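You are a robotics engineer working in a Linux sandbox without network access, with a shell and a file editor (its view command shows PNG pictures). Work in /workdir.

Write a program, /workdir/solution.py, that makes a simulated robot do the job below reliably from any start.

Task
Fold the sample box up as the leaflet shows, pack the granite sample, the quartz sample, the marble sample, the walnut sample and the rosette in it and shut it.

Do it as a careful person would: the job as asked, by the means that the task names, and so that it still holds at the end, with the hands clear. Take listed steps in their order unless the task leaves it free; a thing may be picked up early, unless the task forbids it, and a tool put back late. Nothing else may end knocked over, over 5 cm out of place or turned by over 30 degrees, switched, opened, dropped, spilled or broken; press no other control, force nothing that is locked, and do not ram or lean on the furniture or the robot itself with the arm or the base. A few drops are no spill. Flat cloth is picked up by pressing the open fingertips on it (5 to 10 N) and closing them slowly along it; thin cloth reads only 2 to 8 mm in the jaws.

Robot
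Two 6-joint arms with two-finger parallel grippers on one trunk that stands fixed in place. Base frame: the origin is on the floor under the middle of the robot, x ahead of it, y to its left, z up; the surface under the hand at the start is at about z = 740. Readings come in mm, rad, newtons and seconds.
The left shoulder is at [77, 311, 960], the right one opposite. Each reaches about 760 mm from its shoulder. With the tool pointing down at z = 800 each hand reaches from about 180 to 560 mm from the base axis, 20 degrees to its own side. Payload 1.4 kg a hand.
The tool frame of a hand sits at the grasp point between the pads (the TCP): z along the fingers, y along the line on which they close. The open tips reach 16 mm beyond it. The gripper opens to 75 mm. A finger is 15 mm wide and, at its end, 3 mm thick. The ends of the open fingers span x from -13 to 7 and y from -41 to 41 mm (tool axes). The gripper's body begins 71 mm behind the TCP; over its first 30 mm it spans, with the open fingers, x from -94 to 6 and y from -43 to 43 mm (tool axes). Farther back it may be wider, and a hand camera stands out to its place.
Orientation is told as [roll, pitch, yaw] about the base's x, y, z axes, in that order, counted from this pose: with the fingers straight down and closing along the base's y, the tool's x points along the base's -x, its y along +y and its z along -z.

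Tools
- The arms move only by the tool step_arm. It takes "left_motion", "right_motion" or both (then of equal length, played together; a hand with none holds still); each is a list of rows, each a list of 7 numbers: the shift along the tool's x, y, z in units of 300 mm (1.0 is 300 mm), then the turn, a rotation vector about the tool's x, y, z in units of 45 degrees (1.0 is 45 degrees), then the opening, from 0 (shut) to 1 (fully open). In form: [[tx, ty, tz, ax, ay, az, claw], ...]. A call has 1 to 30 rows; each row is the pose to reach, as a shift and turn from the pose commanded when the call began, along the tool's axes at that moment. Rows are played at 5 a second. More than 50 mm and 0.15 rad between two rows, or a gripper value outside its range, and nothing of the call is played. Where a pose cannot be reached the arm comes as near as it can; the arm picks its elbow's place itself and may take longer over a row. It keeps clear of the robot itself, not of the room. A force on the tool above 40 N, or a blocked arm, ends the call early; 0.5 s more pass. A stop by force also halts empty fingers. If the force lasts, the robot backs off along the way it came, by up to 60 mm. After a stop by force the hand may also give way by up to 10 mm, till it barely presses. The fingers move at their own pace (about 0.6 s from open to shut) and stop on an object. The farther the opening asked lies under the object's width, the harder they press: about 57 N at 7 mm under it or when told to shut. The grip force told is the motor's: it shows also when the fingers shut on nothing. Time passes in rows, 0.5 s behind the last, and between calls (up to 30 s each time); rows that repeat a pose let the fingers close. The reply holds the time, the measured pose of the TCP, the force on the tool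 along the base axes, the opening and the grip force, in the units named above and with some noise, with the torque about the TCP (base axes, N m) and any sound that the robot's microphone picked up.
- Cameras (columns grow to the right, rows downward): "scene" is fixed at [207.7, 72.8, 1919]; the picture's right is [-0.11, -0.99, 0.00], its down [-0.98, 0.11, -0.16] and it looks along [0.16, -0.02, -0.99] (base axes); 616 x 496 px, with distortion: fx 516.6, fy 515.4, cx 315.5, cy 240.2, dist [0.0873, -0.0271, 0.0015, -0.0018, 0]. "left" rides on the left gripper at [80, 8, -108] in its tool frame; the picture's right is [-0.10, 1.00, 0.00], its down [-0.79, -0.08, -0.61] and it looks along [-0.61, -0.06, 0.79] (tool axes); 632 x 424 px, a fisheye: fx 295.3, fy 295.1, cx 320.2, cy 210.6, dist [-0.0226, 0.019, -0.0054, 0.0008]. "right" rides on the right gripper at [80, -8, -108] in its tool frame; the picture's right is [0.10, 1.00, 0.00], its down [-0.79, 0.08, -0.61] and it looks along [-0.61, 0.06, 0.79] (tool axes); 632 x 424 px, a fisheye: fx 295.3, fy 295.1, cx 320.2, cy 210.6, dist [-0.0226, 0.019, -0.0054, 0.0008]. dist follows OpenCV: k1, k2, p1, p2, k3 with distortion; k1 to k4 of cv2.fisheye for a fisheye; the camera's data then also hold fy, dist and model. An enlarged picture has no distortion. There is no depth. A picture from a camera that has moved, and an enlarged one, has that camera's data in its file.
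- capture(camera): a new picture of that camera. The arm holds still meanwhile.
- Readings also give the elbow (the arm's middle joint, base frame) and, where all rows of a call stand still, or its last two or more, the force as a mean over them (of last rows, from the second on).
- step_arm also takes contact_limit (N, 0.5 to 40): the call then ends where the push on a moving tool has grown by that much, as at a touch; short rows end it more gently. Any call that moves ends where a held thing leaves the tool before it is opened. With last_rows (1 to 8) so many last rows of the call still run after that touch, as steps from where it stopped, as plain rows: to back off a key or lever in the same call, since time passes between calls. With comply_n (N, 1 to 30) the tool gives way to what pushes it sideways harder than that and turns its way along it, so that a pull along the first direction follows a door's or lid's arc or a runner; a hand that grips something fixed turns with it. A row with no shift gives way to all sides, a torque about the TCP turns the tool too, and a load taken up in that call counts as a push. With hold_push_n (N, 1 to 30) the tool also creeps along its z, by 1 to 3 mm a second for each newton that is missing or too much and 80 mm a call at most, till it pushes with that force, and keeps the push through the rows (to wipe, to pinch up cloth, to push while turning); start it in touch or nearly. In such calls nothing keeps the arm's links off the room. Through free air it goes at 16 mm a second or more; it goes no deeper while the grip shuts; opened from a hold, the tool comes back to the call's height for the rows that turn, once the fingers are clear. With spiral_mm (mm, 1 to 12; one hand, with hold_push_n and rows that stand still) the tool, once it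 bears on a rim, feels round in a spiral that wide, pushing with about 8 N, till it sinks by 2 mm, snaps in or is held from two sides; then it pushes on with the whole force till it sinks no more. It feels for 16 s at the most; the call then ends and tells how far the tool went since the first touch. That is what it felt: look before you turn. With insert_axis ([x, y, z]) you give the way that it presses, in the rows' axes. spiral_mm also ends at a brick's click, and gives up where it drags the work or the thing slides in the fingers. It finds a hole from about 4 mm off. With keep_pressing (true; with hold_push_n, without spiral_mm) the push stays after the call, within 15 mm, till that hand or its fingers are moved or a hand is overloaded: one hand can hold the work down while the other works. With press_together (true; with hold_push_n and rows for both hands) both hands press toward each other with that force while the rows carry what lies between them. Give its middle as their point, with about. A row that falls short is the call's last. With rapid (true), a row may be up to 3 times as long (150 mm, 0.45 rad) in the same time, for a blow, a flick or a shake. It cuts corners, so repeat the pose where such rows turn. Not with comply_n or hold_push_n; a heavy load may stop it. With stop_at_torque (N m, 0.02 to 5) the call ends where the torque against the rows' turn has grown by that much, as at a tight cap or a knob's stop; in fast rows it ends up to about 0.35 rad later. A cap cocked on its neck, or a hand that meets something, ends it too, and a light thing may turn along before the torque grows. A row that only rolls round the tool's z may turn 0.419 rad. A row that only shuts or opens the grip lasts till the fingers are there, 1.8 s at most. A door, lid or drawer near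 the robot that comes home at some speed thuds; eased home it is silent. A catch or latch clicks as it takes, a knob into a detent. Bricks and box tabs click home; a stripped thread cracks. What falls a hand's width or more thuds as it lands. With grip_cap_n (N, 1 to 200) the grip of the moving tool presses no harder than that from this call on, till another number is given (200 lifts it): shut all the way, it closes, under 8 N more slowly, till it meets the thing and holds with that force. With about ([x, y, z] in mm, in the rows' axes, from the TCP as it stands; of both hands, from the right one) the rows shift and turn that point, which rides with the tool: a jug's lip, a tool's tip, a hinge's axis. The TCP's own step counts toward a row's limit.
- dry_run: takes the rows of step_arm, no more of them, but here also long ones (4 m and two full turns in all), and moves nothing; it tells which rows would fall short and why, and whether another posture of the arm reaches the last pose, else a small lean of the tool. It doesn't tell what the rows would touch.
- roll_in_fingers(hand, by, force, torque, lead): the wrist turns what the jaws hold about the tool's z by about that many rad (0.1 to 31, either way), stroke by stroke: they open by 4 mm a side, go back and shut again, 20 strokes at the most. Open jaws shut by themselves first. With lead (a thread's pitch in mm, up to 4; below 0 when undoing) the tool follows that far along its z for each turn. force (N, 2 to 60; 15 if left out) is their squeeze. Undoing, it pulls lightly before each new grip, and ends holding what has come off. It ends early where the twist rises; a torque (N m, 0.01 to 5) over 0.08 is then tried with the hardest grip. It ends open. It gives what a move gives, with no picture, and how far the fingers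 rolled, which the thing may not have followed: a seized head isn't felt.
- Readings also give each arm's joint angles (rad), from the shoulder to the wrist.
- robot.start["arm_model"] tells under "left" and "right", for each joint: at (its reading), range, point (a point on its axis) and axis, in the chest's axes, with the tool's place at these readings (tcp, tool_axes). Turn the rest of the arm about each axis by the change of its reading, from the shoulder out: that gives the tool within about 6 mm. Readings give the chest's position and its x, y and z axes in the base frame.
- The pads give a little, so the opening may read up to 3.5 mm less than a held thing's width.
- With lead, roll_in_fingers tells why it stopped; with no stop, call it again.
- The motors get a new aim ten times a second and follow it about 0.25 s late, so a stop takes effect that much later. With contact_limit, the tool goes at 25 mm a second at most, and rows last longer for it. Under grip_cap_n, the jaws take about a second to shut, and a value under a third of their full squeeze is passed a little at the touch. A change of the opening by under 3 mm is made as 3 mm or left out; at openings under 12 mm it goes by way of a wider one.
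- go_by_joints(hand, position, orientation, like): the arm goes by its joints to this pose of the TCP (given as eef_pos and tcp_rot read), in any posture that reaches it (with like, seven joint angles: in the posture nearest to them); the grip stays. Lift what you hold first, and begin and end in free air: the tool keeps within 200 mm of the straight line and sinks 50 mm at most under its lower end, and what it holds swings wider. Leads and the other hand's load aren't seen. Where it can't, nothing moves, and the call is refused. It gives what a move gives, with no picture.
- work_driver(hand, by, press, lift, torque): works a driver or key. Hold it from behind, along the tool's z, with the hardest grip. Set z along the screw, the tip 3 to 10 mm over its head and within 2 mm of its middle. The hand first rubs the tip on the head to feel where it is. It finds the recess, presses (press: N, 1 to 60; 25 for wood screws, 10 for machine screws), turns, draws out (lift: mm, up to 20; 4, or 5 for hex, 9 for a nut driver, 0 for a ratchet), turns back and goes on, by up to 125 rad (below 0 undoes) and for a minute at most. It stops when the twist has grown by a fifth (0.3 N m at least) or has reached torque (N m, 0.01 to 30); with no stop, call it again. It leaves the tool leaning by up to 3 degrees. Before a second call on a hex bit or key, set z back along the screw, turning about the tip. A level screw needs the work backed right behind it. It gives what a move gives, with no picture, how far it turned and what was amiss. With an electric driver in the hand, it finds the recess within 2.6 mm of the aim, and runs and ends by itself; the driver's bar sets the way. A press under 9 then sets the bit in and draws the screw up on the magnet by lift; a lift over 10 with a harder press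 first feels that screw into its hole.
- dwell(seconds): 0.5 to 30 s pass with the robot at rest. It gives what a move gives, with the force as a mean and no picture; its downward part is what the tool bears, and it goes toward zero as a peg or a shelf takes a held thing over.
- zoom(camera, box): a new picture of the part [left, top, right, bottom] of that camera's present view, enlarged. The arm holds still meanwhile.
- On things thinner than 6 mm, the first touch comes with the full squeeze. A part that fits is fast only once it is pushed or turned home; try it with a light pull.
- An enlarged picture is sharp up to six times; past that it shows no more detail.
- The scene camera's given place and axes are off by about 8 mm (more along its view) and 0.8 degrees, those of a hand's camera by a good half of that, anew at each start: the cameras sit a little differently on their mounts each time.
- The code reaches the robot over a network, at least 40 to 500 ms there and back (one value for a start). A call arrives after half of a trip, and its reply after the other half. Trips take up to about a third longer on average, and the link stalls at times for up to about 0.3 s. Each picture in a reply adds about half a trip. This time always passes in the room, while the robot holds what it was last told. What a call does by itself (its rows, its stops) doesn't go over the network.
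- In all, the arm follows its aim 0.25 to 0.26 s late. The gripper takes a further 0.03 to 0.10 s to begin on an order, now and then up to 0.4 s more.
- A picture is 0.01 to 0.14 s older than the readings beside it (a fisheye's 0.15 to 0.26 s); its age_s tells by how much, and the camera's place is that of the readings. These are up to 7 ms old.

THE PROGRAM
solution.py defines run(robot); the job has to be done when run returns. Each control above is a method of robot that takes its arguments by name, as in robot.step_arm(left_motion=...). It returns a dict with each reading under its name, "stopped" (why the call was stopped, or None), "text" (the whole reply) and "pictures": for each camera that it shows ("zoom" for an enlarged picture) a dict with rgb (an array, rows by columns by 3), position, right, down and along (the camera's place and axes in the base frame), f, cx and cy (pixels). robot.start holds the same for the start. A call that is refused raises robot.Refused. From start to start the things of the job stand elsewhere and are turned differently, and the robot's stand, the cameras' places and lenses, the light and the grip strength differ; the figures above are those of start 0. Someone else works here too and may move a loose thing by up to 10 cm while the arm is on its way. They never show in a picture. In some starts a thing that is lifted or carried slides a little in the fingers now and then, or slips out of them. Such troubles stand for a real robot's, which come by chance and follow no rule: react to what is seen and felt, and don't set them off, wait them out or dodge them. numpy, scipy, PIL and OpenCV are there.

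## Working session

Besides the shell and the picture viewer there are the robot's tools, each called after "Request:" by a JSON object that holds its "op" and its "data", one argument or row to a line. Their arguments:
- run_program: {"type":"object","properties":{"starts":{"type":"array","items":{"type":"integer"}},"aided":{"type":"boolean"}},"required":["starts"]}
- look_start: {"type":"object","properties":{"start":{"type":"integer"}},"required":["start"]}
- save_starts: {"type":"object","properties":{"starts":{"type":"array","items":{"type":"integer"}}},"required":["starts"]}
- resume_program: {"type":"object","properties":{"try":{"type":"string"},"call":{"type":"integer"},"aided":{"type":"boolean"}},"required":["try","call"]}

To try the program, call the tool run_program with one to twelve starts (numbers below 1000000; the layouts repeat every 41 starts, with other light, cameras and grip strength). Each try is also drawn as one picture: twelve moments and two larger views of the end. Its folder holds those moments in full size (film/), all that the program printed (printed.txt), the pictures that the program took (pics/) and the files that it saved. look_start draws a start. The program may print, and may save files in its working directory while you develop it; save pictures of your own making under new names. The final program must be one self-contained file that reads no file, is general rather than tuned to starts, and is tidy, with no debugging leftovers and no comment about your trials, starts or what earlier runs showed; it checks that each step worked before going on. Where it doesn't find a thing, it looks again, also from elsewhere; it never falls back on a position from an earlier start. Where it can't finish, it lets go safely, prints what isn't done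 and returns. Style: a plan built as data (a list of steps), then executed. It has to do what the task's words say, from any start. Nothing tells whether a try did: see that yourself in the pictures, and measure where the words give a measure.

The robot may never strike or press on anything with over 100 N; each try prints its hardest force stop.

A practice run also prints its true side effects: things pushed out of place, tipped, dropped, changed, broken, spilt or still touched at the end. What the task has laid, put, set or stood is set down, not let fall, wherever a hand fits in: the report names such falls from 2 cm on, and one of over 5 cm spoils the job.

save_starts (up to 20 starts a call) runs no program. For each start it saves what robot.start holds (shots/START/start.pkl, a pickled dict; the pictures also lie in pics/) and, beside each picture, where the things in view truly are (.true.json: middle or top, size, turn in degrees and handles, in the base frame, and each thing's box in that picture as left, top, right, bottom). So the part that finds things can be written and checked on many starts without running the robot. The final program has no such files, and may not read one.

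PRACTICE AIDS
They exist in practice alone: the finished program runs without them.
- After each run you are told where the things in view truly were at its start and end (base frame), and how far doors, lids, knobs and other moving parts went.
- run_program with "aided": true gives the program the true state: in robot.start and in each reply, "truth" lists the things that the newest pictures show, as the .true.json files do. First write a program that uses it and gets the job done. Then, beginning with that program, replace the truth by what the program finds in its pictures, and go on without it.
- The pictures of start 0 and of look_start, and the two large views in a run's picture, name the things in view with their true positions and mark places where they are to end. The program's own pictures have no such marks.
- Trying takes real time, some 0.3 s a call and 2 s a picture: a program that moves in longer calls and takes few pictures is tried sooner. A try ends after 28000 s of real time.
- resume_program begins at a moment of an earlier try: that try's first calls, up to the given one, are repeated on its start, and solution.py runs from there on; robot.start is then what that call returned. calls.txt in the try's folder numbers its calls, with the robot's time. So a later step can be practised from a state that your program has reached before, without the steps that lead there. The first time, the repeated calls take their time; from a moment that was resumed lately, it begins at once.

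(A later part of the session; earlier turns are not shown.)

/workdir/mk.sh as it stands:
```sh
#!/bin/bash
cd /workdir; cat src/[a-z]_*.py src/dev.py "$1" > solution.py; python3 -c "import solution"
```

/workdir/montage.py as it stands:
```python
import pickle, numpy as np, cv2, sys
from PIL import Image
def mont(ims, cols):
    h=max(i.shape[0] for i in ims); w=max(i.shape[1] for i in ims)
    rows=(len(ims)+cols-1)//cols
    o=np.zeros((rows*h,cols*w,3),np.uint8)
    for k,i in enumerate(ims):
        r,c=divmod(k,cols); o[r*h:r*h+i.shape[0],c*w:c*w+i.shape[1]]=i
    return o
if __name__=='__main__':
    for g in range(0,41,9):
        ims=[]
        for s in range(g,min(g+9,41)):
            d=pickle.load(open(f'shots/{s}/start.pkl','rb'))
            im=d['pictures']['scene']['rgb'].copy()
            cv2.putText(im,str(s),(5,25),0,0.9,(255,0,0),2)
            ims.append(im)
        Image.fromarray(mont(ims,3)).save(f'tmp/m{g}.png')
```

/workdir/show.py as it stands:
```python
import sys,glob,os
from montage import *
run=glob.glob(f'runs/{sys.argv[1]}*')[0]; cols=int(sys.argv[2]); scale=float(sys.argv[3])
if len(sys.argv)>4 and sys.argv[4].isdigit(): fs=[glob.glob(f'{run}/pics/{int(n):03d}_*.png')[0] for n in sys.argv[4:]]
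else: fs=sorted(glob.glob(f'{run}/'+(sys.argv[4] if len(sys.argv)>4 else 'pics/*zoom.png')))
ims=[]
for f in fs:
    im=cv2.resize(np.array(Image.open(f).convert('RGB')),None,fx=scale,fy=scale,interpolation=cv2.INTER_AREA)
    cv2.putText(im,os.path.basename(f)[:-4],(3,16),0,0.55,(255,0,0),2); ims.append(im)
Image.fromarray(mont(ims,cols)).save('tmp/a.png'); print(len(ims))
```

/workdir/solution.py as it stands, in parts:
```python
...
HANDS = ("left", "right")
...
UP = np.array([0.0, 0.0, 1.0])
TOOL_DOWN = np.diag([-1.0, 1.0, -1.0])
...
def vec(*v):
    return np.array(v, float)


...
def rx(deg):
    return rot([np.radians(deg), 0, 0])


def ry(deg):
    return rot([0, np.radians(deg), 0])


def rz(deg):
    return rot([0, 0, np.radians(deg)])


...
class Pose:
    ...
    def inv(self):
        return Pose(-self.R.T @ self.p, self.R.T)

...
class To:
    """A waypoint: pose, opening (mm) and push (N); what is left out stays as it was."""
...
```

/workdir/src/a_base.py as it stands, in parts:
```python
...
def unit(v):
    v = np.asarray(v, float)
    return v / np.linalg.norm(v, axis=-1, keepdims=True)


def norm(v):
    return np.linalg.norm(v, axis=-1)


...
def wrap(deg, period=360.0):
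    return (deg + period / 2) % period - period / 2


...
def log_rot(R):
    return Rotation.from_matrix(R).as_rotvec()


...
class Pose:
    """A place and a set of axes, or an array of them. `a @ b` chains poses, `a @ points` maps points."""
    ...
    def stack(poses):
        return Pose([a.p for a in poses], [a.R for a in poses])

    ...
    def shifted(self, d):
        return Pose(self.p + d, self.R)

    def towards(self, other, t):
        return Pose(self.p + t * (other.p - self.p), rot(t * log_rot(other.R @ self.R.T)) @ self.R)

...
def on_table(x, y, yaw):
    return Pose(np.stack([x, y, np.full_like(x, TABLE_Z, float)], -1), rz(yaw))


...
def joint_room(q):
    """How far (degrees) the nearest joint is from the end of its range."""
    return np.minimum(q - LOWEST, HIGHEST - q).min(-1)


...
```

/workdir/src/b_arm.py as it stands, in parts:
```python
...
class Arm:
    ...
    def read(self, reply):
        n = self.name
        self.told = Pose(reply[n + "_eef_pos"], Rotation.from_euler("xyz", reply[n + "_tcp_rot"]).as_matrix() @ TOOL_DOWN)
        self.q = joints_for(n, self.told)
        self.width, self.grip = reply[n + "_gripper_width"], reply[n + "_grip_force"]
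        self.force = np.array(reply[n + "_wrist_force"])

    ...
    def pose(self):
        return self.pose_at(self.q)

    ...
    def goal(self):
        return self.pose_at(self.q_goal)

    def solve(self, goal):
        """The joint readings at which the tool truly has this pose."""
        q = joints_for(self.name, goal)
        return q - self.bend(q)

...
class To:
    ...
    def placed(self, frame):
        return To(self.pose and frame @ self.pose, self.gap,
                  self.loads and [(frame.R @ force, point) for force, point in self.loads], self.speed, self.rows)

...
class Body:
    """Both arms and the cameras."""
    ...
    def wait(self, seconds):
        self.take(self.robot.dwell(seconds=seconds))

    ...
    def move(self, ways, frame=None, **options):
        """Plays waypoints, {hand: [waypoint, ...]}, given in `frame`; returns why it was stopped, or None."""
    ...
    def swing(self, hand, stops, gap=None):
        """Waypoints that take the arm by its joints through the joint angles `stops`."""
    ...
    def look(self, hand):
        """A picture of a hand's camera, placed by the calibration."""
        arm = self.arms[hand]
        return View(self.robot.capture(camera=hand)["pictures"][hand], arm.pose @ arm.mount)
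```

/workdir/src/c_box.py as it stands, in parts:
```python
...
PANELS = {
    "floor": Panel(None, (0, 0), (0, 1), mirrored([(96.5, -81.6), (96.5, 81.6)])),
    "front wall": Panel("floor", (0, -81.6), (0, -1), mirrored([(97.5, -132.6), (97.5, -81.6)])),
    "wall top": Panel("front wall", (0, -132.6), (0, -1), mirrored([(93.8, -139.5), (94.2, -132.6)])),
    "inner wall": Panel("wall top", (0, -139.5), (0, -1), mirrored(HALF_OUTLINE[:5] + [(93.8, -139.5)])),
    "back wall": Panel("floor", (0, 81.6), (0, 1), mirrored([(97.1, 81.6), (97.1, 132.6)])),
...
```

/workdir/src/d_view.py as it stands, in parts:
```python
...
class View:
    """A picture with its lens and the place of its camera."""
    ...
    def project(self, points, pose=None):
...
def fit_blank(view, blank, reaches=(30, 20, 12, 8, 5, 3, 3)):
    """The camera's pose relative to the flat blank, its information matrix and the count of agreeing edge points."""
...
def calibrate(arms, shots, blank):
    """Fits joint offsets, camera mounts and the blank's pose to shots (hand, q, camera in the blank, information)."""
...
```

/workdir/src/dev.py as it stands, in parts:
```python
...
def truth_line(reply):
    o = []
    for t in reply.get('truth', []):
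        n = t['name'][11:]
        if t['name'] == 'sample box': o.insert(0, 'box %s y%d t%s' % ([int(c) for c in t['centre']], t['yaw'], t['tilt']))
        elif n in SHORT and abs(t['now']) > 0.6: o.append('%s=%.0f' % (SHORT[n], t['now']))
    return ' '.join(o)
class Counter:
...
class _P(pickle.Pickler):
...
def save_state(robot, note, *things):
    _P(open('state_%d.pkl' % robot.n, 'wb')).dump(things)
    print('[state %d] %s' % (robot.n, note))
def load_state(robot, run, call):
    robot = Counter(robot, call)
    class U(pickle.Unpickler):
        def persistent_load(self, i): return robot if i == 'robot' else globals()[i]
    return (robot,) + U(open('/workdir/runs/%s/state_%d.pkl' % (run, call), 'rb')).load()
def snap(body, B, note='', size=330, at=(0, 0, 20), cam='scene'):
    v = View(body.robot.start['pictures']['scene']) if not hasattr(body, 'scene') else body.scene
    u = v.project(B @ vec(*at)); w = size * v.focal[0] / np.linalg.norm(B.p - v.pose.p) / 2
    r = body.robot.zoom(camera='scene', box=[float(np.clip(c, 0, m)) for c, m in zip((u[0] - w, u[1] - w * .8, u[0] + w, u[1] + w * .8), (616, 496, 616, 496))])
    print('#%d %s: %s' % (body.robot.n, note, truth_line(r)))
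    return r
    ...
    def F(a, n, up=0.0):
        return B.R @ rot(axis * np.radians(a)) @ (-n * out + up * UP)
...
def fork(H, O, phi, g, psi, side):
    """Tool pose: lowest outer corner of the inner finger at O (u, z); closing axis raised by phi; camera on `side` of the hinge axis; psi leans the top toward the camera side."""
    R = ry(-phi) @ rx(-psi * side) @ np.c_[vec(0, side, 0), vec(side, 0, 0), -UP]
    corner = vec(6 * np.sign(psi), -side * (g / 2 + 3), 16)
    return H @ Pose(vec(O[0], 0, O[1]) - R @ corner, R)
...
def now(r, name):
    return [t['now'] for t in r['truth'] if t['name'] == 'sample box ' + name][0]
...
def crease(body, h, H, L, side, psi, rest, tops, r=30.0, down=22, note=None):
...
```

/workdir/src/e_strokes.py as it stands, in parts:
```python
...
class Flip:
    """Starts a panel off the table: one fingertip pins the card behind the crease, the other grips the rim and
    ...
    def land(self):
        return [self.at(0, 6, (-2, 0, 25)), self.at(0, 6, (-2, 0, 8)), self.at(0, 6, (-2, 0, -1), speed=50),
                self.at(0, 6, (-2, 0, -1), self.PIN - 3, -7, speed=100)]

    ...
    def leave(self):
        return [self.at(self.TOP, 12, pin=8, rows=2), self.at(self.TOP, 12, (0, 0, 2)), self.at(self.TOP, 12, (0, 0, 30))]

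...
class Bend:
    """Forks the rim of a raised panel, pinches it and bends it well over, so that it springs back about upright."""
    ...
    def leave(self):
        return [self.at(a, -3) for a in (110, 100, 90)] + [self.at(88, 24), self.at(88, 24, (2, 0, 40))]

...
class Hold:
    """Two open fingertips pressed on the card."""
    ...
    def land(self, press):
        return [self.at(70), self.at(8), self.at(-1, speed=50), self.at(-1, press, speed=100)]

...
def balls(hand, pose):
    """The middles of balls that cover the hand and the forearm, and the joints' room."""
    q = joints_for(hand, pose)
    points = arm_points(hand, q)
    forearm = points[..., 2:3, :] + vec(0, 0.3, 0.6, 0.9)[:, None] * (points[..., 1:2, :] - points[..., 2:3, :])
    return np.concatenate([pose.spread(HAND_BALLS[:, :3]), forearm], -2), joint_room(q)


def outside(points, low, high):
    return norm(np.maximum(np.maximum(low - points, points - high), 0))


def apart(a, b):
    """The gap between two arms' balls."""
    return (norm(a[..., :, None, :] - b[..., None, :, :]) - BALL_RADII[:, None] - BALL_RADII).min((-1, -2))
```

```bash
cd /workdir; python3 - <<'E'
s=open('old/src1/dev.py').read()
head=s[:s.index('def snap(')]
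open('src/dev.py','w').write(head+'''def snap(body, note='', size=400, at=(0, 0, 20)):
    v, B = body.scene, body.B
    u = v.project(B @ vec(*at)); w = size * v.focal[0] / np.linalg.norm(B.p - v.pose.p) / 2
    r = body.robot.zoom(camera='scene', box=[float(np.clip(c, 0, m)) for c, m in zip((u[0] - w, u[1] - w * .8, u[0] + w, u[1] + w * .8), (616, 496, 616, 496))])
    print('#%d %s: %s' % (body.robot.n, note, truth_line(r)))
    use_truth(body, r)
    return r
def use_truth(body, r):
    T = {t['name']: t for t in r['truth']}
    body.now = getattr(body, 'now', {})
    body.now.update({n[11:]: t['now'] for n, t in T.items() if 'now' in t})
    if 'sample box' not in T: return
    a, b = [(0, 0)], [T['sample box']['centre'][:2]]
    for n in ('right side', 'left side', 'front wall', 'back wall'):
        if 'sample box ' + n in T: a.append(PANELS[n].crease[:2]); b.append(T['sample box ' + n]['pivot'][:2])
    a, b = np.array(a, float), np.array(b, float)
    yaw = T['sample box']['yaw']
    if len(a) >= 4:
        za, zb = (a - a.mean(0)) @ (1, 1j), (b - b.mean(0)) @ (1, 1j)
        yaw = yaw + 0.7 * wrap(np.degrees(np.angle((zb * za.conj()).sum())) - yaw)
    p = b.mean(0) - rz(yaw)[:2, :2] @ a.mean(0)
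    body.B = getattr(body, 'fix', Pose()) @ on_table(p[0], p[1], yaw)
def tip(body, F, h, point=(0, 0, 16)):
    a = body.arms[h]
    return '%s tip %s goal %s F %s w %.1f g %.0f' % (h[0], F.inv() @ (a.pose @ point), F.inv() @ (a.goal @ point), F.R.T @ a.force, a.width, a.grip)
PARK = {'left': Pose((230, 470, 960), TOOL_DOWN), 'right': Pose((230, -470, 960), TOOL_DOWN)}
def travel(body, hand, goal, gap=None, height=870):
    arm = body.arms[hand]
    lifted = lambda P: arm.solve(P.shifted(UP * max(0, height - P.p[2])))
    return body.move({hand: body.swing(hand, [lifted(arm.goal), lifted(goal), arm.solve(goal)], gap)}, rapid=True)
def park(body, *hands):
    for h in hands or HANDS: travel(body, h, PARK[h])
def dev_calibrate(body, blank):
    shots = []
    park(body)
    for h in HANDS:
        arm = body.arms[h]
        c = blank.p
        az = np.degrees(np.arctan2(c[1] - SHOULDER[h][1], c[0] - 60))
        for roll, pitch, spin, dist in ((0, -5, 0, 300), (-25, -10, 30, 230), (25, -20, 80, 260), (-20, 10, 95, 300), (0, -30, 0, 280), (25, -10, -30, 230), (20, 10, -95, 300), (-25, -20, -80, 260)):
            R = rz(az) @ rx(roll) @ ry(pitch) @ rz(spin) @ TOOL_DOWN
            best = None
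            for k in range(8):
                d = R @ unit([-0.45, 0, 0.89])
                cam = c - d * dist - rz(az) @ vec(20 * k, 0, 0)
                P = Pose(cam - R @ vec(80, 0, -108), R)
                P.p[2] = max(P.p[2], 830)
                if joint_room(arm.solve(P)) > 3: best = P; break
            if best is None: continue
            travel(body, h, best); body.wait(0.5)
            seen, H, n = fit_blank(log_look(body, h, 'cal'), blank)
            if n > 60: shots.append((h, arm.q.copy(), seen, H))
        park(body, h)
    place, miss = calibrate(body.arms, shots, blank)
    print('cal', len(shots), miss, place.p, place.yaw(), [a.offset for a in body.arms.values()])
    return place
def log_look(body, h, note=''):
    v = body.look(h); r = body.robot.last; a = body.arms[h]
    if note != 'cal':
        use_truth(body, r); print('#%d %s %s: %s' % (body.robot.n, h, note, truth_line(r)))
    pickle.dump(dict(picture=r['pictures'][h], pose=(v.pose.p, v.pose.R), q=a.q, width=a.width, hand=h, note=note, truth=r['truth'], now=dict(getattr(body, 'now', {})),
                     B=(body.B.p, body.B.R), tools={k: (b.pose.p, b.pose.R, b.width) for k, b in body.arms.items()}), open('look_%03d.pkl' % body.robot.n, 'wb'))
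    return v
def hzoom(body, h, point=(0, 0, 16), w=150, note=''):
    a = body.arms[h]
    c = a.mount.inv() @ vec(*point); r = np.hypot(c[0], c[1]); u = vec(320.2, 210.6) + 295.3 * np.arctan2(r, c[2]) * c[:2] / r
    r = body.robot.zoom(camera=h, box=[float(np.clip(c, 0, m)) for c, m in zip((u[0] - w, u[1] - w * .67, u[0] + w, u[1] + w * .67), (632, 424, 632, 424))])
    print('#%d %s: %s' % (body.robot.n, note, truth_line(r))); use_truth(body, r)
def room_of(h, frame, keys):
    b, j = balls(h, frame @ Pose.stack([k.pose for k in keys]))
    return np.minimum(j * 2, (outside(b, *CHEST) - BALL_RADII).min(-1)).min(-1), b
def choose(options, other=None):
    """options: (cost, hand, frame, keys, thing)"""
    scored = []
    for cost, h, frame, keys, thing in options:
        r, b = room_of(h, frame, keys)
        if other is not None: r = min(r, apart(b, other).min())
        scored.append((min(r, 25) - cost, r, h, thing, b))
    best = max(scored, key=lambda s: s[0])
    print('chose', best[2], best[3] if isinstance(best[3], tuple) else '', 'room %.0f' % best[1])
    return best[2:]
def hold(body, h, places, other=None, press=20, more=()):
    holds = [Hold(p, c, l) for p in places for c in range(0, 360, 15) for l in (0, 15, 30, 45)]
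    _, H, b = choose([(0.1 * abs(np.degrees(np.arccos(-H.R[2, 2]))), h, Pose(), [k.placed(B) for B in (body.B, *more) for k in H.keys()], H) for H in holds], other)
    travel(body, h, body.B @ H.at(70).pose, 70)
    body.move({h: H.land(press)}, body.B, grip_cap_n=200)
    return H, b
def drag(body, h, goal, places=((0, 0),), press=8):
    B = body.B
    H, _ = hold(body, h, places, press=press, more=(goal,))
    body.move({h: [H.at(-1, press, speed=100).placed(B.towards(goal, t)) for t in (0.5, 1)] + [To(rows=2)]})
    print('dragged', tip(body, goal, h))
    here = body.arms[h].pose @ H.at(0).pose.inv()
    body.move({h: H.leave()}, on_table(here.p[0], here.p[1], here.yaw()))
    log_look(body, h, 'dragged'); print('  wanted', goal.p, goal.yaw())
def flip(body, name, width, hands=HANDS, alongs=(-45, 0, 45), behind=4.0):
    h, (along, side, tilt), _ = choose([(abs(t) / 3 + abs(a) / 30, h, body.B @ PANELS[name].frame(a), Flip(width, s, t, behind).keys(), (a, s, t)) for h in hands for a in alongs for s in (1, -1) for t in (-15, 0, 15, 30)])
    f, arm = Flip(width, side, tilt, behind), body.arms[h]
    if norm(body.arms[OTHER[h]].goal.p - PARK[OTHER[h]].p) > 30: park(body, OTHER[h])
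    travel(body, h, body.B @ PANELS[name].frame(along) @ f.land()[0].pose.shifted(40 * UP), f.land()[0].gap)
    log_look(body, h, 'hover')
    H = body.B @ PANELS[name].frame(along)
    body.move({h: f.land()}, H, grip_cap_n=200)
    body.move({h: [To(gap=0)]}, grip_cap_n=f.SQUEEZE)
    off = width + behind - 3 - arm.width
    print('set', tip(body, H, h), 'off %.1f' % off)
    f.pin[0] += np.clip(off, -6, 6)
    for k, (a, b) in enumerate(((0, 13), (13, 27), (27, 40))):
        body.move({h: f.roll(a, b)}, H, grip_cap_n=f.SQUEEZE + (k + 1) % 2)
    hzoom(body, h, note='top w %.1f' % arm.width)
    body.move({h: f.leave()}, H, grip_cap_n=200)
    log_look(body, h, 'flipped')
def bend(body, name, width, hands=HANDS, alongs=(-45, 0, 45), holds=(), shots=True):
    rest = body.now[name]
    h, (along, side, tilt, lean), _ = choose([(abs(t) / 3 + abs(a) / 30 + abs(l - 15) / 2, h, body.B @ PANELS[name].frame(a), Bend(width, s, t, rest, l).keys(), (a, s, t, l)) for h in hands for a in alongs for s in (1, -1) for t in (-15, 0, 15, 30) for l in (15, 8)])
    f, arm = Bend(width, side, tilt, rest, lean), body.arms[h]
    if norm(body.arms[OTHER[h]].goal.p - PARK[OTHER[h]].p) > 30: park(body, OTHER[h])
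    H = body.B @ PANELS[name].frame(along)
    travel(body, h, H @ f.fork()[0].pose, f.fork()[0].gap, 820)
    body.move({h: f.fork() + f.bend() + [To(rows=2)]}, H, grip_cap_n=200)
    print('over', tip(body, H, h))
    if shots: hzoom(body, h, note='over')
    for t in holds: body.wait(t)
    body.move({h: f.leave()}, H)
    log_look(body, h, 'bent')
''')
E
cat > exp/e7.py <<'E'
def run(robot):
    robot = Counter(robot)
    body = Body(robot)
    body.scene = View(robot.start['pictures']['scene'])
    use_truth(body, robot.start); T = body.B
    B = dev_calibrate(body, T)
    body.fix = B @ T.inv(); body.B = B; print('fix', B.p - T.p, B.yaw() - T.yaw())
    save_state(robot, 'calibrated', body)
    drag(body, 'right', on_table(385, -100, 197))
    save_state(robot, 'dragged', body)
    for name, holds in (('right side', (30, 30)), ('left side', ())):
        flip(body, name, 51.3)
        bend(body, name, 51.3, holds=holds)
        save_state(robot, name, body)
    park(body); snap(body, 'end')
    save_state(robot, 'end', body)
E
./mk.sh exp/e7.py
```

```text
(no output)
```

Request:
{"op": "run_program", "data": {
  "starts": [39],
  "aided": true
}}

```text
start 39: the program ran to its end; ended at 191 s after 87 calls; force stops 0; side effects: none; picture: runs/029_start39/film.png
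truly, at the start (base frame, mm): sample box middle [420.0, -113.0, 741.0], turned -165.0 degrees; granite sample middle [377.0, 186.0, 750.0], turned 70.0 degrees; sample box inside top [420.0, -114.0, 743.0], turned -165.0 degrees; quartz sample middle [477.0, 130.0, 750.0], turned -102.0 degrees; marble sample middle [259.0, 308.0, 750.0], turned 135.0 degrees; walnut sample middle [607.0, 226.0, 749.0], turned -94.0 degrees; rosette middle [506.0, 245.0, 750.0], turned -142.0 degrees; sample box right front ear middle [275.0, -39.0, 741.0], turned to -0.0 degrees (shut 90.0, open 0.0); sample box inner wall middle [378.0, 47.0, 741.0], turned to -0.0 degrees (shut 90.0, open 0.0); sample box right side middle [301.0, -143.0, 741.0], turned to 0.0 degrees (shut 90.0, open 0.0); sample box front wall middle [393.0, -9.0, 741.0], turned to -0.0 degrees (shut 90.0, open 0.0); sample box wall top middle [386.0, 19.0, 741.0], turned to -0.0 degrees (shut 90.0, open 0.0); sample box left front ear middle [511.0, 22.0, 741.0], turned to -0.0 degrees (shut 90.0, open 0.0); sample box right back ear middle [328.0, -246.0, 741.0], turned to 0.0 degrees (shut 90.0, open 0.0); sample box back wall middle [447.0, -216.0, 741.0], turned to -0.0 degrees (shut 90.0, open 0.0); sample box left side middle [538.0, -82.0, 741.0], turned to 0.0 degrees (shut 90.0, open 0.0)
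truly, at the end (base frame, mm): sample box middle [411.0, -107.0, 742.0], turned -162.0 degrees; granite sample middle [377.0, 186.0, 750.0], turned 70.0 degrees; sample box inside top [411.0, -108.0, 743.0], turned -162.0 degrees; quartz sample middle [477.0, 130.0, 750.0], turned -102.0 degrees; marble sample middle [259.0, 308.0, 750.0], turned 135.0 degrees; walnut sample middle [607.0, 226.0, 749.0], turned -94.0 degrees; rosette middle [506.0, 245.0, 750.0], turned -142.0 degrees; sample box right lid wing middle [370.0, -343.0, 742.0], turned to 0.1 degrees (shut 90.0, open 0.0); sample box right back ear middle [344.0, -240.0, 766.0], turned to 0.0 degrees (shut 90.0, open 0.0); sample box lid flap middle [505.0, -398.0, 741.0], turned to 0.0 degrees (shut 90.0, open 0.0); sample box lid middle [475.0, -306.0, 741.0], turned to 0.0 degrees (shut 90.0, open 0.0); sample box right side middle [311.0, -139.0, 766.0], turned to 71.6 degrees (shut 90.0, open 0.0); sample box back wall middle [444.0, -209.0, 742.0], turned to -0.0 degrees (shut 90.0, open 0.0)
truly, parts that move: sample box right front ear turns from 90 (shut) to 0 (open) degrees: -0 at the start, -0 to -0 on the way, -0 at the end; sample box inner wall turns from 90 (shut) to 0 (open) degrees: -0 at the start, -0 to -0 on the way, 0 at the end; sample box right side turns from 90 (shut) to 0 (open) degrees: 0 at the start, 0 to 121.7 on the way, 71.6 at the end; sample box front wall turns from 90 (shut) to 0 (open) degrees: -0 at the start, -0 to 0.4 on the way, 0.1 at the end; sample box wall top turns from 90 (shut) to 0 (open) degrees: -0 at the start, -0 to -0 on the way, -0 at the end; sample box left front ear turns from 90 (shut) to 0 (open) degrees: -0 at the start, -0 to 0.3 on the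 way, 0.3 at the end; sample box right back ear turns from 90 (shut) to 0 (open) degrees: 0 at the start, 0 to 0 on the way, 0 at the end; sample box back wall turns from 90 (shut) to 0 (open) degrees: -0 at the start, -0 to -0 on the way, -0 at the end
23.    6.9   1.9] goal [0. 0. 2.] F [-4.4  3.2  7.3] w 69.8 g 0
#51 right dragged: box [416, -110, 742] y-165 t0
  wanted [ 385. -100.  740.] -163.0
[state 51] dragged
chose right (0, -1, 0) room 22
#53 right hover: box [416, -110, 742] y-165 t0
set r tip [33.3  2.7 -1.9] goal [26.2 -0.   0.2] F [ 0.8 -0.1 20.8] w 48.1 g 15 off 4.2
#59 top w 46.4: box [415, -110, 741] y-165 t0 RS=40
#61 right flipped: box [415, -110, 742] y-165 t0 RS=14
chose right (0, -1, -15, 15) room 21
over r tip [-28.1  -3.   37. ] goal [-23.3  -2.6  36. ] F [1.2 0.3 4. ] w 2.0 g 54
#64 over: box [422, -107, 741] y-165 t0 RS=121 LS=1
#68 right bent: box [424, -107, 742] y-166 t0 RS=72 LS=1
[state 68] right side
chose left (45, 1, 30) room 31
#71 left hover: box [424, -107, 742] y-166 t0 LS=1 RS=72
set l tip [22.4 -1.6 -6.3] goal [26.2 -5.1  3.2] F [ 2.2 -1.9 21.5] w 47.0 g 16 off 5.3
  <74 step_arm: stopped in row 4 (left hand): the arm was blocked (hand on something outside); the commanded pose is now the measured one | stops so far: 1 / stopped in row 4 (left hand): the arm was blocked (hand on something outside); the commanded pose is now the measured one>
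  <75 step_arm: stopped in row 8 (left hand): the arm was blocked (hand on something outside); the commanded pose is now the measured one | stops so far: 2 / stopped in row 8 (left hand): the arm was blocked (hand on something outside); the commanded pose is now the measured one>
  <76 step_arm: stopped in row 8 (left hand): the arm was blocked (hand on something outside); the commanded pose is now the measured one | stops so far: 3 / stopped in row 8 (left hand): the arm was blocked (hand on something outside); the commanded pose is now the measured one>
#77 top w 0.0: box [422, -105, 742] y-166 t0 RS=72
  <78 step_arm: None | stops so far: 3>
#79 left flipped: box [421, -105, 742] y-165 t0 RS=72
chose left (45, -1, -15, 8) room -39
  <80 step_arm: None | stops so far: 3>
  <81 step_arm: None | left hand out of reach, approached as far as the arm can: row 1 (row 1: joint 6 at its end (1 is at the shoulder); short by 21.0 mm and 0.052 rad) / stops so far: 3>
over l tip [ 2.4 19.8  3.8] goal [ 2.4 19.8  3.8] F [-3.1  2.2  4.8] w 15.4 g 0
#82 over: box [410, -106, 742] y-162 t0 RS=72
  <83 step_arm: None | stops so far: 3>
#84 left bent: box [411, -107, 742] y-162 t0 RS=72
[state 84] left side
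  <85 step_arm: None | stops so far: 3>
  <86 step_arm: None | stops so far: 3>
#87 end: box [411, -107, 742] y-162 t0 RS=72
[state 87] end
```

```bash
cd /workdir; head -8 runs/029_start39/printed.txt; tail -42 runs/029_start39/calls.txt | cut -c1-100; python3 show.py 029 3 0.7 53 59 61 64 68 71 77 79 87
```

```text
cal 14 [2.8 3.3 2.8 1.9 2.9 2.3 1.8 2.5 3.6 3.6 2.2 3.1 4.3 3.1] [ 417.  -107.9  740. ] -164.95305802706602 [array([ 0.4, -0.3,  0.2,  1.2, -1.1,  0.5]), array([ 0.1, -0.4,  0.3, -0.3, -1.2, -0.5])]
fix [-2.6  4.9  0. ] 0.3083987668905479
[state 46] calibrated
chose right  room 59
dragged r tip [-23.    6.9   1.9] goal [0. 0. 2.] F [-4.4  3.2  7.3] w 69.8 g 0
#51 right dragged: box [416, -110, 742] y-165 t0
  wanted [ 385. -100.  740.] -163.0
[state 51] dragged
46 55.2 s step_arm
47 58.6 s step_arm
48 60.5 s step_arm
49 61.9 s step_arm
50 63.3 s step_arm
51 63.4 s capture
52 66.0 s step_arm
53 66.1 s capture
54 68.3 s step_arm
55 74.0 s step_arm
56 75.4 s step_arm
57 77.5 s step_arm
58 79.0 s step_arm
59 79.0 s zoom
60 80.5 s step_arm
61 80.7 s capture
62 82.7 s step_arm
63 90.3 s step_arm
64 90.5 s zoom
65 121.1 s dwell
66 151.7 s dwell
67 154.4 s step_arm
68 154.5 s capture
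69 156.8 s step_arm
70 160.0 s step_arm
71 160.1 s capture
72 163.0 s step_arm
73 168.7 s step_arm
74 170.6 s step_arm
75 173.3 s step_arm
76 176.0 s step_arm
77 176.2 s zoom
78 177.8 s step_arm
79 177.9 s capture
80 181.8 s step_arm
81 182.7 s step_arm
82 182.8 s zoom
83 186.3 s step_arm
84 186.4 s capture
85 189.3 s step_arm
86 190.4 s step_arm
87 190.5 s zoomTraceback (most recent call last):
  File "/workdir/show.py", line 4, in <module>
    if len(sys.argv)>4 and sys.argv[4].isdigit(): fs=[glob.glob(f'{run}/pics/{int(n):03d}_*.png')[0] for n in sys.argv[4:]]
                                                      ~~~~~~~~~~~~~~~~~~~~~~~~~~~~~~~~~~~~~~~~~~~^^^
IndexError: list index out of range
```

View /workdir/tmp/a.png

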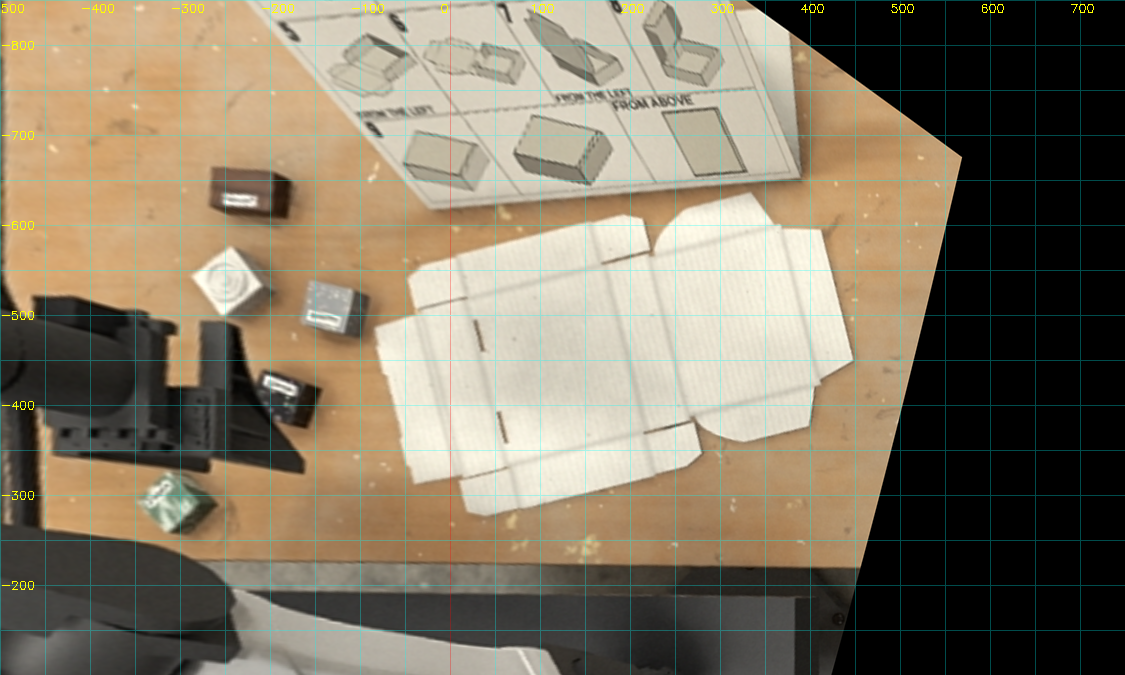

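```bash
cd /workdir; ls runs/029_start39/pics | grep png | tr '\n' ' '; cat > show.py <<'E'
import sys,glob,os
from montage import *
run=glob.glob(f'runs/{sys.argv[1]}*')[0]; cols=int(sys.argv[2]); scale=float(sys.argv[3])
allp=sorted(glob.glob(f'{run}/pics/*.png'))
calls=[l.split()[0] for l in open(f'{run}/calls.txt') if l.split()[-1] in ('capture','zoom')]
name=dict(zip(allp[::-1],calls[::-1])); by={c:f for f,c in name.items()}
a=sys.argv[4:]
if a and a[0].isdigit(): fs=[by[n] for n in a]
elif a and a[0][0]=='-': fs=allp[int(a[0]):]
elif a: fs=sorted(glob.glob(f'{run}/'+a[0]))
else: fs=[f for f in allp if not os.path.basename(f).startswith('000')]
ims=[]
for f in fs:
    im=cv2.resize(np.array(Image.open(f).convert('RGB')),None,fx=scale,fy=scale,interpolation=cv2.INTER_AREA)
    cv2.putText(im,name.get(f,os.path.basename(f)[:-4]),(3,16),0,0.55,(255,0,0),2); ims.append(im)
Image.fromarray(mont(ims,cols)).save('tmp/a.png'); print(len(ims))
E
python3 show.py 029 3 0.7 53 59 61 64 68 71 77 79 87
```

```text
000_left.png 000_right.png 000_scene.png 006_left.png 009_left.png 013_left.png 016_left.png 020_left.png 023_left.png 028_right.png 032_right.png 035_right.png 039_right.png 043_right.png 046_right.png 050_right.png 053_right.png 061_right.png 064_right.png 071_zoom.png 074_right.png 078_zoom.png 084_right.png 088_left.png 095_zoom.png 098_left.png 101_zoom.png 103_left.png 107_zoom.png 9
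```

View /workdir/tmp/a.png

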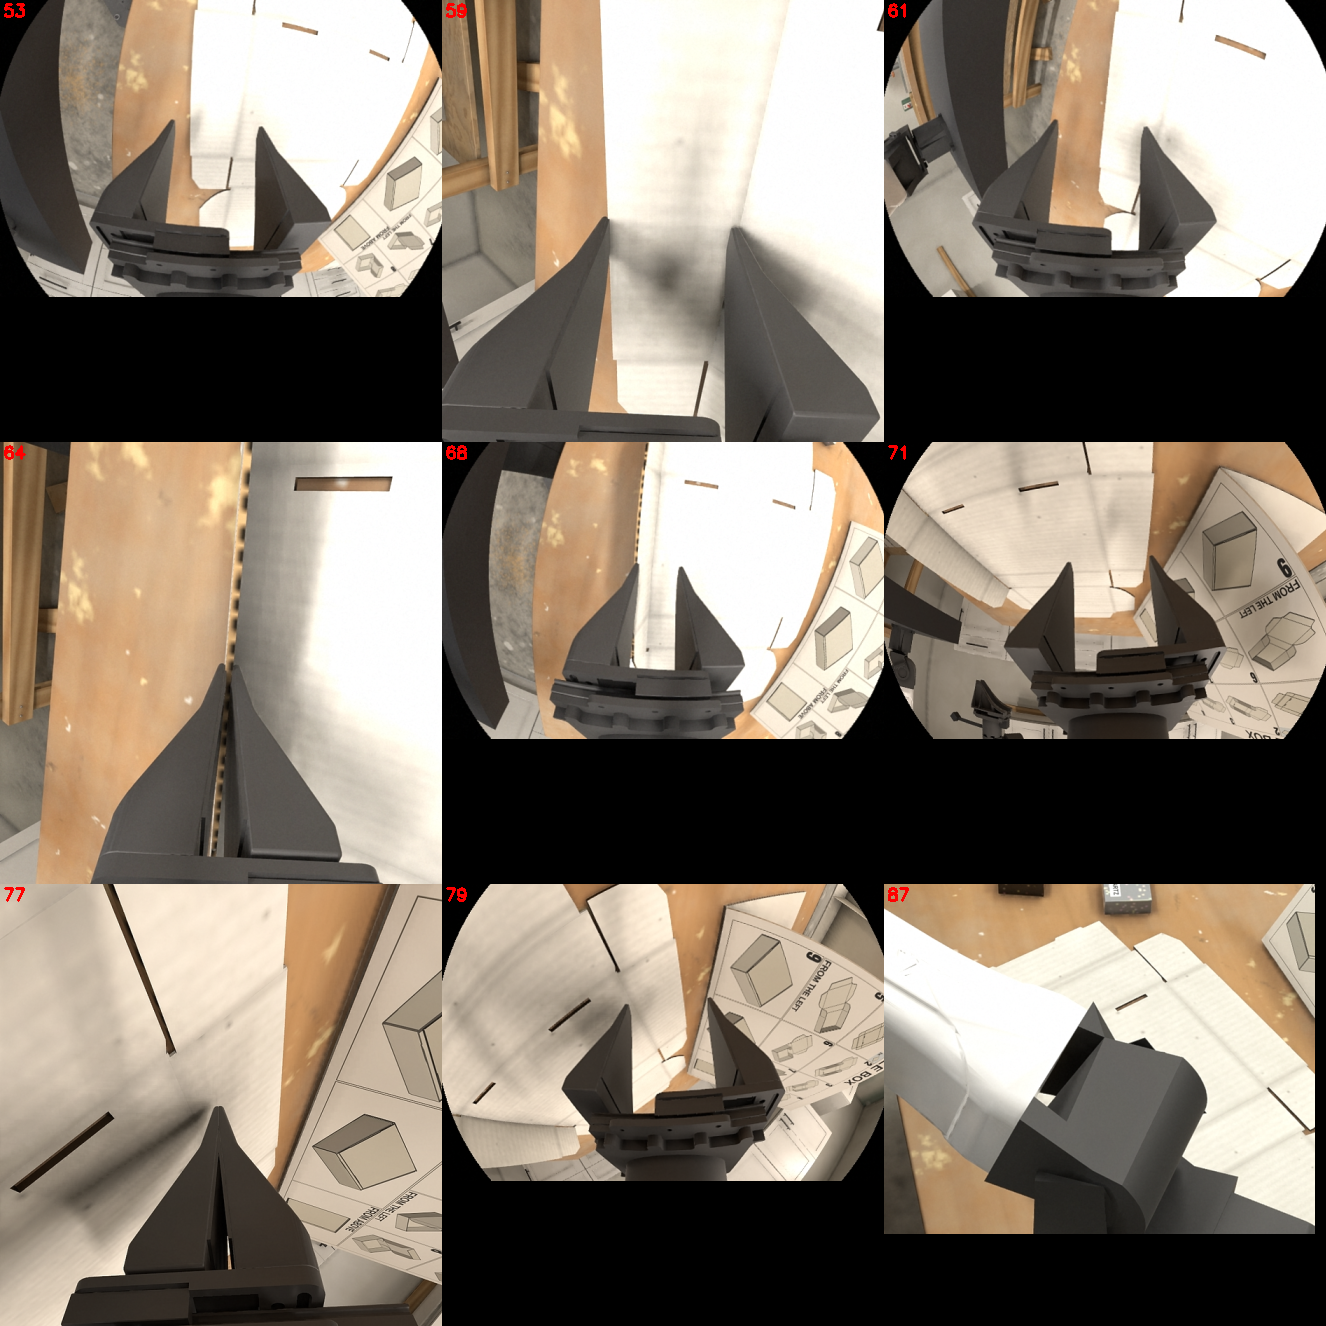

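```bash
cd /workdir; cat > exp/e8.py <<'E'
def run(robot):
    robot, body = load_state(robot, '029_start39', 46)
    h = 'right'; arm = body.arms[h]
    for press, goal in ((4, on_table(340, -110, 195)), (8, on_table(400, -160, 195)), (4, on_table(380, -140, 165)), (2, on_table(380, -120, 190))):
        B = body.B
        H, _ = hold(body, h, ((0, 20),), press=press, more=(goal,))
        print('press', press, tip(body, B, h))
        for t in (0.33, 0.66, 1):
            F = B.towards(goal, t)
            body.move({h: [H.at(-1, press, speed=80).placed(F), To(rows=2)]})
            print('  ', tip(body, F, h), 'yaw lag %.1f' % (np.degrees(log_rot(arm.pose.R @ arm.goal.R.T))[2]))
        here = arm.pose @ H.at(0).pose.inv()
        print('  hand says', here.p, here.yaw())
        body.move({h: H.leave()}, on_table(here.p[0], here.p[1], here.yaw()))
        log_look(body, h, 'dragged'); print('  box', body.B.p, body.B.yaw(), 'wanted', goal.p, goal.yaw())
    save_state(robot, 'end', body)
E
./mk.sh exp/e8.py
```

```text
(no output)
```

Request:
{"op": "resume_program", "data": {
  "try": "029_start39",
  "call": 46,
  "aided": true
}}

```text
start 39: the program ran to its end; ended at 94 s after 28 calls; force stops 0; side effects: none; picture: runs/030_start39/film.png
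truly, at the start (base frame, mm): sample box middle [420.0, -113.0, 741.0], turned -165.0 degrees; granite sample middle [377.0, 186.0, 750.0], turned 70.0 degrees; sample box inside top [420.0, -114.0, 743.0], turned -165.0 degrees; quartz sample middle [477.0, 130.0, 750.0], turned -102.0 degrees; marble sample middle [259.0, 308.0, 750.0], turned 135.0 degrees; walnut sample middle [607.0, 226.0, 749.0], turned -94.0 degrees; rosette middle [506.0, 245.0, 750.0], turned -142.0 degrees; sample box right front ear middle [275.0, -39.0, 741.0], turned to -0.0 degrees (shut 90.0, open 0.0); sample box inner wall middle [378.0, 47.0, 741.0], turned to -0.0 degrees (shut 90.0, open 0.0); sample box right side middle [301.0, -143.0, 741.0], turned to 0.0 degrees (shut 90.0, open 0.0); sample box front wall middle [393.0, -9.0, 741.0], turned to -0.0 degrees (shut 90.0, open 0.0); sample box wall top middle [386.0, 19.0, 741.0], turned to -0.0 degrees (shut 90.0, open 0.0); sample box left front ear middle [511.0, 22.0, 741.0], turned to -0.0 degrees (shut 90.0, open 0.0); sample box right back ear middle [328.0, -246.0, 741.0], turned to 0.0 degrees (shut 90.0, open 0.0); sample box back wall middle [447.0, -216.0, 741.0], turned to -0.0 degrees (shut 90.0, open 0.0); sample box left side middle [538.0, -82.0, 741.0], turned to 0.0 degrees (shut 90.0, open 0.0)
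truly, at the end (base frame, mm): sample box middle [395.0, -138.0, 742.0], turned -164.0 degrees; granite sample middle [377.0, 186.0, 750.0], turned 70.0 degrees; sample box inside top [396.0, -140.0, 743.0], turned -164.0 degrees; quartz sample middle [477.0, 130.0, 750.0], turned -102.0 degrees; marble sample middle [259.0, 308.0, 750.0], turned 135.0 degrees; walnut sample middle [607.0, 226.0, 749.0], turned -94.0 degrees; rosette middle [506.0, 245.0, 750.0], turned -142.0 degrees; sample box back wall middle [425.0, -241.0, 741.0], turned to -0.0 degrees (shut 90.0, open 0.0); sample box front wall middle [366.0, -35.0, 742.0], turned to 0.0 degrees (shut 90.0, open 0.0); sample box right side middle [278.0, -172.0, 742.0], turned to 0.0 degrees (shut 90.0, open 0.0); sample box left side middle [513.0, -104.0, 742.0], turned to 0.0 degrees (shut 90.0, open 0.0); sample box wall top middle [358.0, -7.0, 742.0], turned to 0.0 degrees (shut 90.0, open 0.0); sample box right back ear middle [308.0, -274.0, 742.0], turned to 0.0 degrees (shut 90.0, open 0.0); sample box left back ear middle [542.0, -207.0, 742.0], turned to 0.0 degrees (shut 90.0, open 0.0); sample box right front ear middle [248.0, -68.0, 742.0], turned to 0.0 degrees (shut 90.0, open 0.0); sample box left front ear middle [483.0, -1.0, 742.0], turned to 0.0 degrees (shut 90.0, open 0.0)
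truly, parts that move: sample box right front ear turns from 90 (shut) to 0 (open) degrees: -0 at the start, -0 to -0 on the way, 0 at the end; sample box inner wall turns from 90 (shut) to 0 (open) degrees: -0 at the start, -0 to -0 on the way, 0 at the end; sample box right side turns from 90 (shut) to 0 (open) degrees: 0 at the start, 0 to 0 on the way, 0 at the end; sample box front wall turns from 90 (shut) to 0 (open) degrees: -0 at the start, -0 to -0 on the way, 0 at the end; sample box wall top turns from 90 (shut) to 0 (open) degrees: -0 at the start, -0 to -0 on the way, 0 at the end; sample box left front ear turns from 90 (shut) to 0 (open) degrees: -0 at the start, -0 to -0 on the way, 0 at the end; sample box right back ear turns from 90 (shut) to 0 (open) degrees: 0 at the start, 0 to 0 on the way, 0 at the end; sample box back wall turns from 90 (shut) to 0 (open) degrees: -0 at the start, -0 to -0 on the way, -0 at the end
chose right  room 60
press 4 r tip [ 0.1 17.5  1.2] goal [ 0. 20.  2.] F [1.5 0.4 5.6] w 70.0 g 0
   r tip [-16.6  20.2   1.9] goal [ 0. 20.  2.] F [1.7 0.7 2.9] w 70.0 g 0 yaw lag 0.1
   r tip [-16.1  21.1   2.1] goal [ 0. 20.  2.] F [-3.6  1.1  1.8] w 70.0 g 0 yaw lag -0.4
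   r tip [-14.9  20.9   2.3] goal [ 0. 20.  2.] F [-1.7 -0.5  2.1] w 70.0 g 0 yaw lag -0.4
  hand says [ 354.9 -106.9  739.3] -165.40911342292912
#53 right dragged: box [395, -113, 742] y-164 t0
  box [ 392.  -108.7  740. ] -163.69906405911055 wanted [ 340. -110.  740.] -165.00000000000003
chose right  room 67
press 8 r tip [-0.  20.6  0.8] goal [ 0. 20.  2.] F [-0.1  0.1  8.9] w 70.0 g 0
   r tip [-2.7 10.7  2.1] goal [ 0. 20.  2.] F [-0.2 -3.9  5.7] w 69.8 g 0 yaw lag -0.1
   r tip [-4.2  9.8  2.4] goal [ 0. 20.  2.] F [-1.2 -3.3  7.1] w 69.7 g 0 yaw lag 0.3
   r tip [-4.5 11.4  2.1] goal [ 0. 20.  2.] F [ 5.5 -3.9  7.7] w 69.8 g 0 yaw lag 0.1
  hand says [ 402.1 -150.4  739.7] -164.94754194066644
#60 right dragged: box [401, -146, 742] y-164 t0
  box [ 398.2 -140.8  740. ] -163.69906405911055 wanted [ 400. -160.  740.] -165.00000000000003
chose right  room 69
press 4 r tip [ 0.2 20.   1.1] goal [ 0. 20.  2.] F [0.9 1.3 5.9] w 70.0 g 0
   r tip [-3.1 22.4  1.8] goal [ 0. 20.  2.] F [-1.1  0.1  3.6] w 70.0 g 0 yaw lag 0.4
   r tip [-5.8 21.9  2. ] goal [ 0. 20.  2.] F [-3.4 -0.4  3. ] w 70.0 g 0 yaw lag 0.2
   r tip [-9.1 20.   1.9] goal [ 0. 20.  2.] F [-1.4 -1.9  2.7] w 70.0 g 0 yaw lag 0.3
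  hand says [ 388.8 -142.4  738.9] 165.25428615017822
#67 right dragged: box [400, -145, 742] y-164 t0
  box [ 398.  -140.6  740. ] -163.69906405911055 wanted [ 380. -140.  740.] 165.0
chose right  room 70
press 2 r tip [-0.8 20.6  1.2] goal [ 0. 20.  2.] F [4.3 1.9 2.4] w 70.0 g 0
   r tip [-3.  24.6  2.1] goal [ 0. 20.  2.] F [-2.7  0.2  1.5] w 70.0 g 0 yaw lag 0.0
   r tip [-4.4 24.6  2.3] goal [ 0. 20.  2.] F [-2.6  0.4  0.5] w 70.0 g 0 yaw lag 0.1
   r tip [-6.  23.7  2.4] goal [ 0. 20.  2.] F [-2.1  0.9  1.7] w 70.0 g 0 yaw lag -0.2
  hand says [ 386.7 -122.6  739.1] -170.17098924037836
#74 right dragged: box [395, -138, 742] y-164 t0
  box [ 392.9 -133.1  740. ] -163.58252002621833 wanted [ 380. -120.  740.] -170.0
[state 74] end
```

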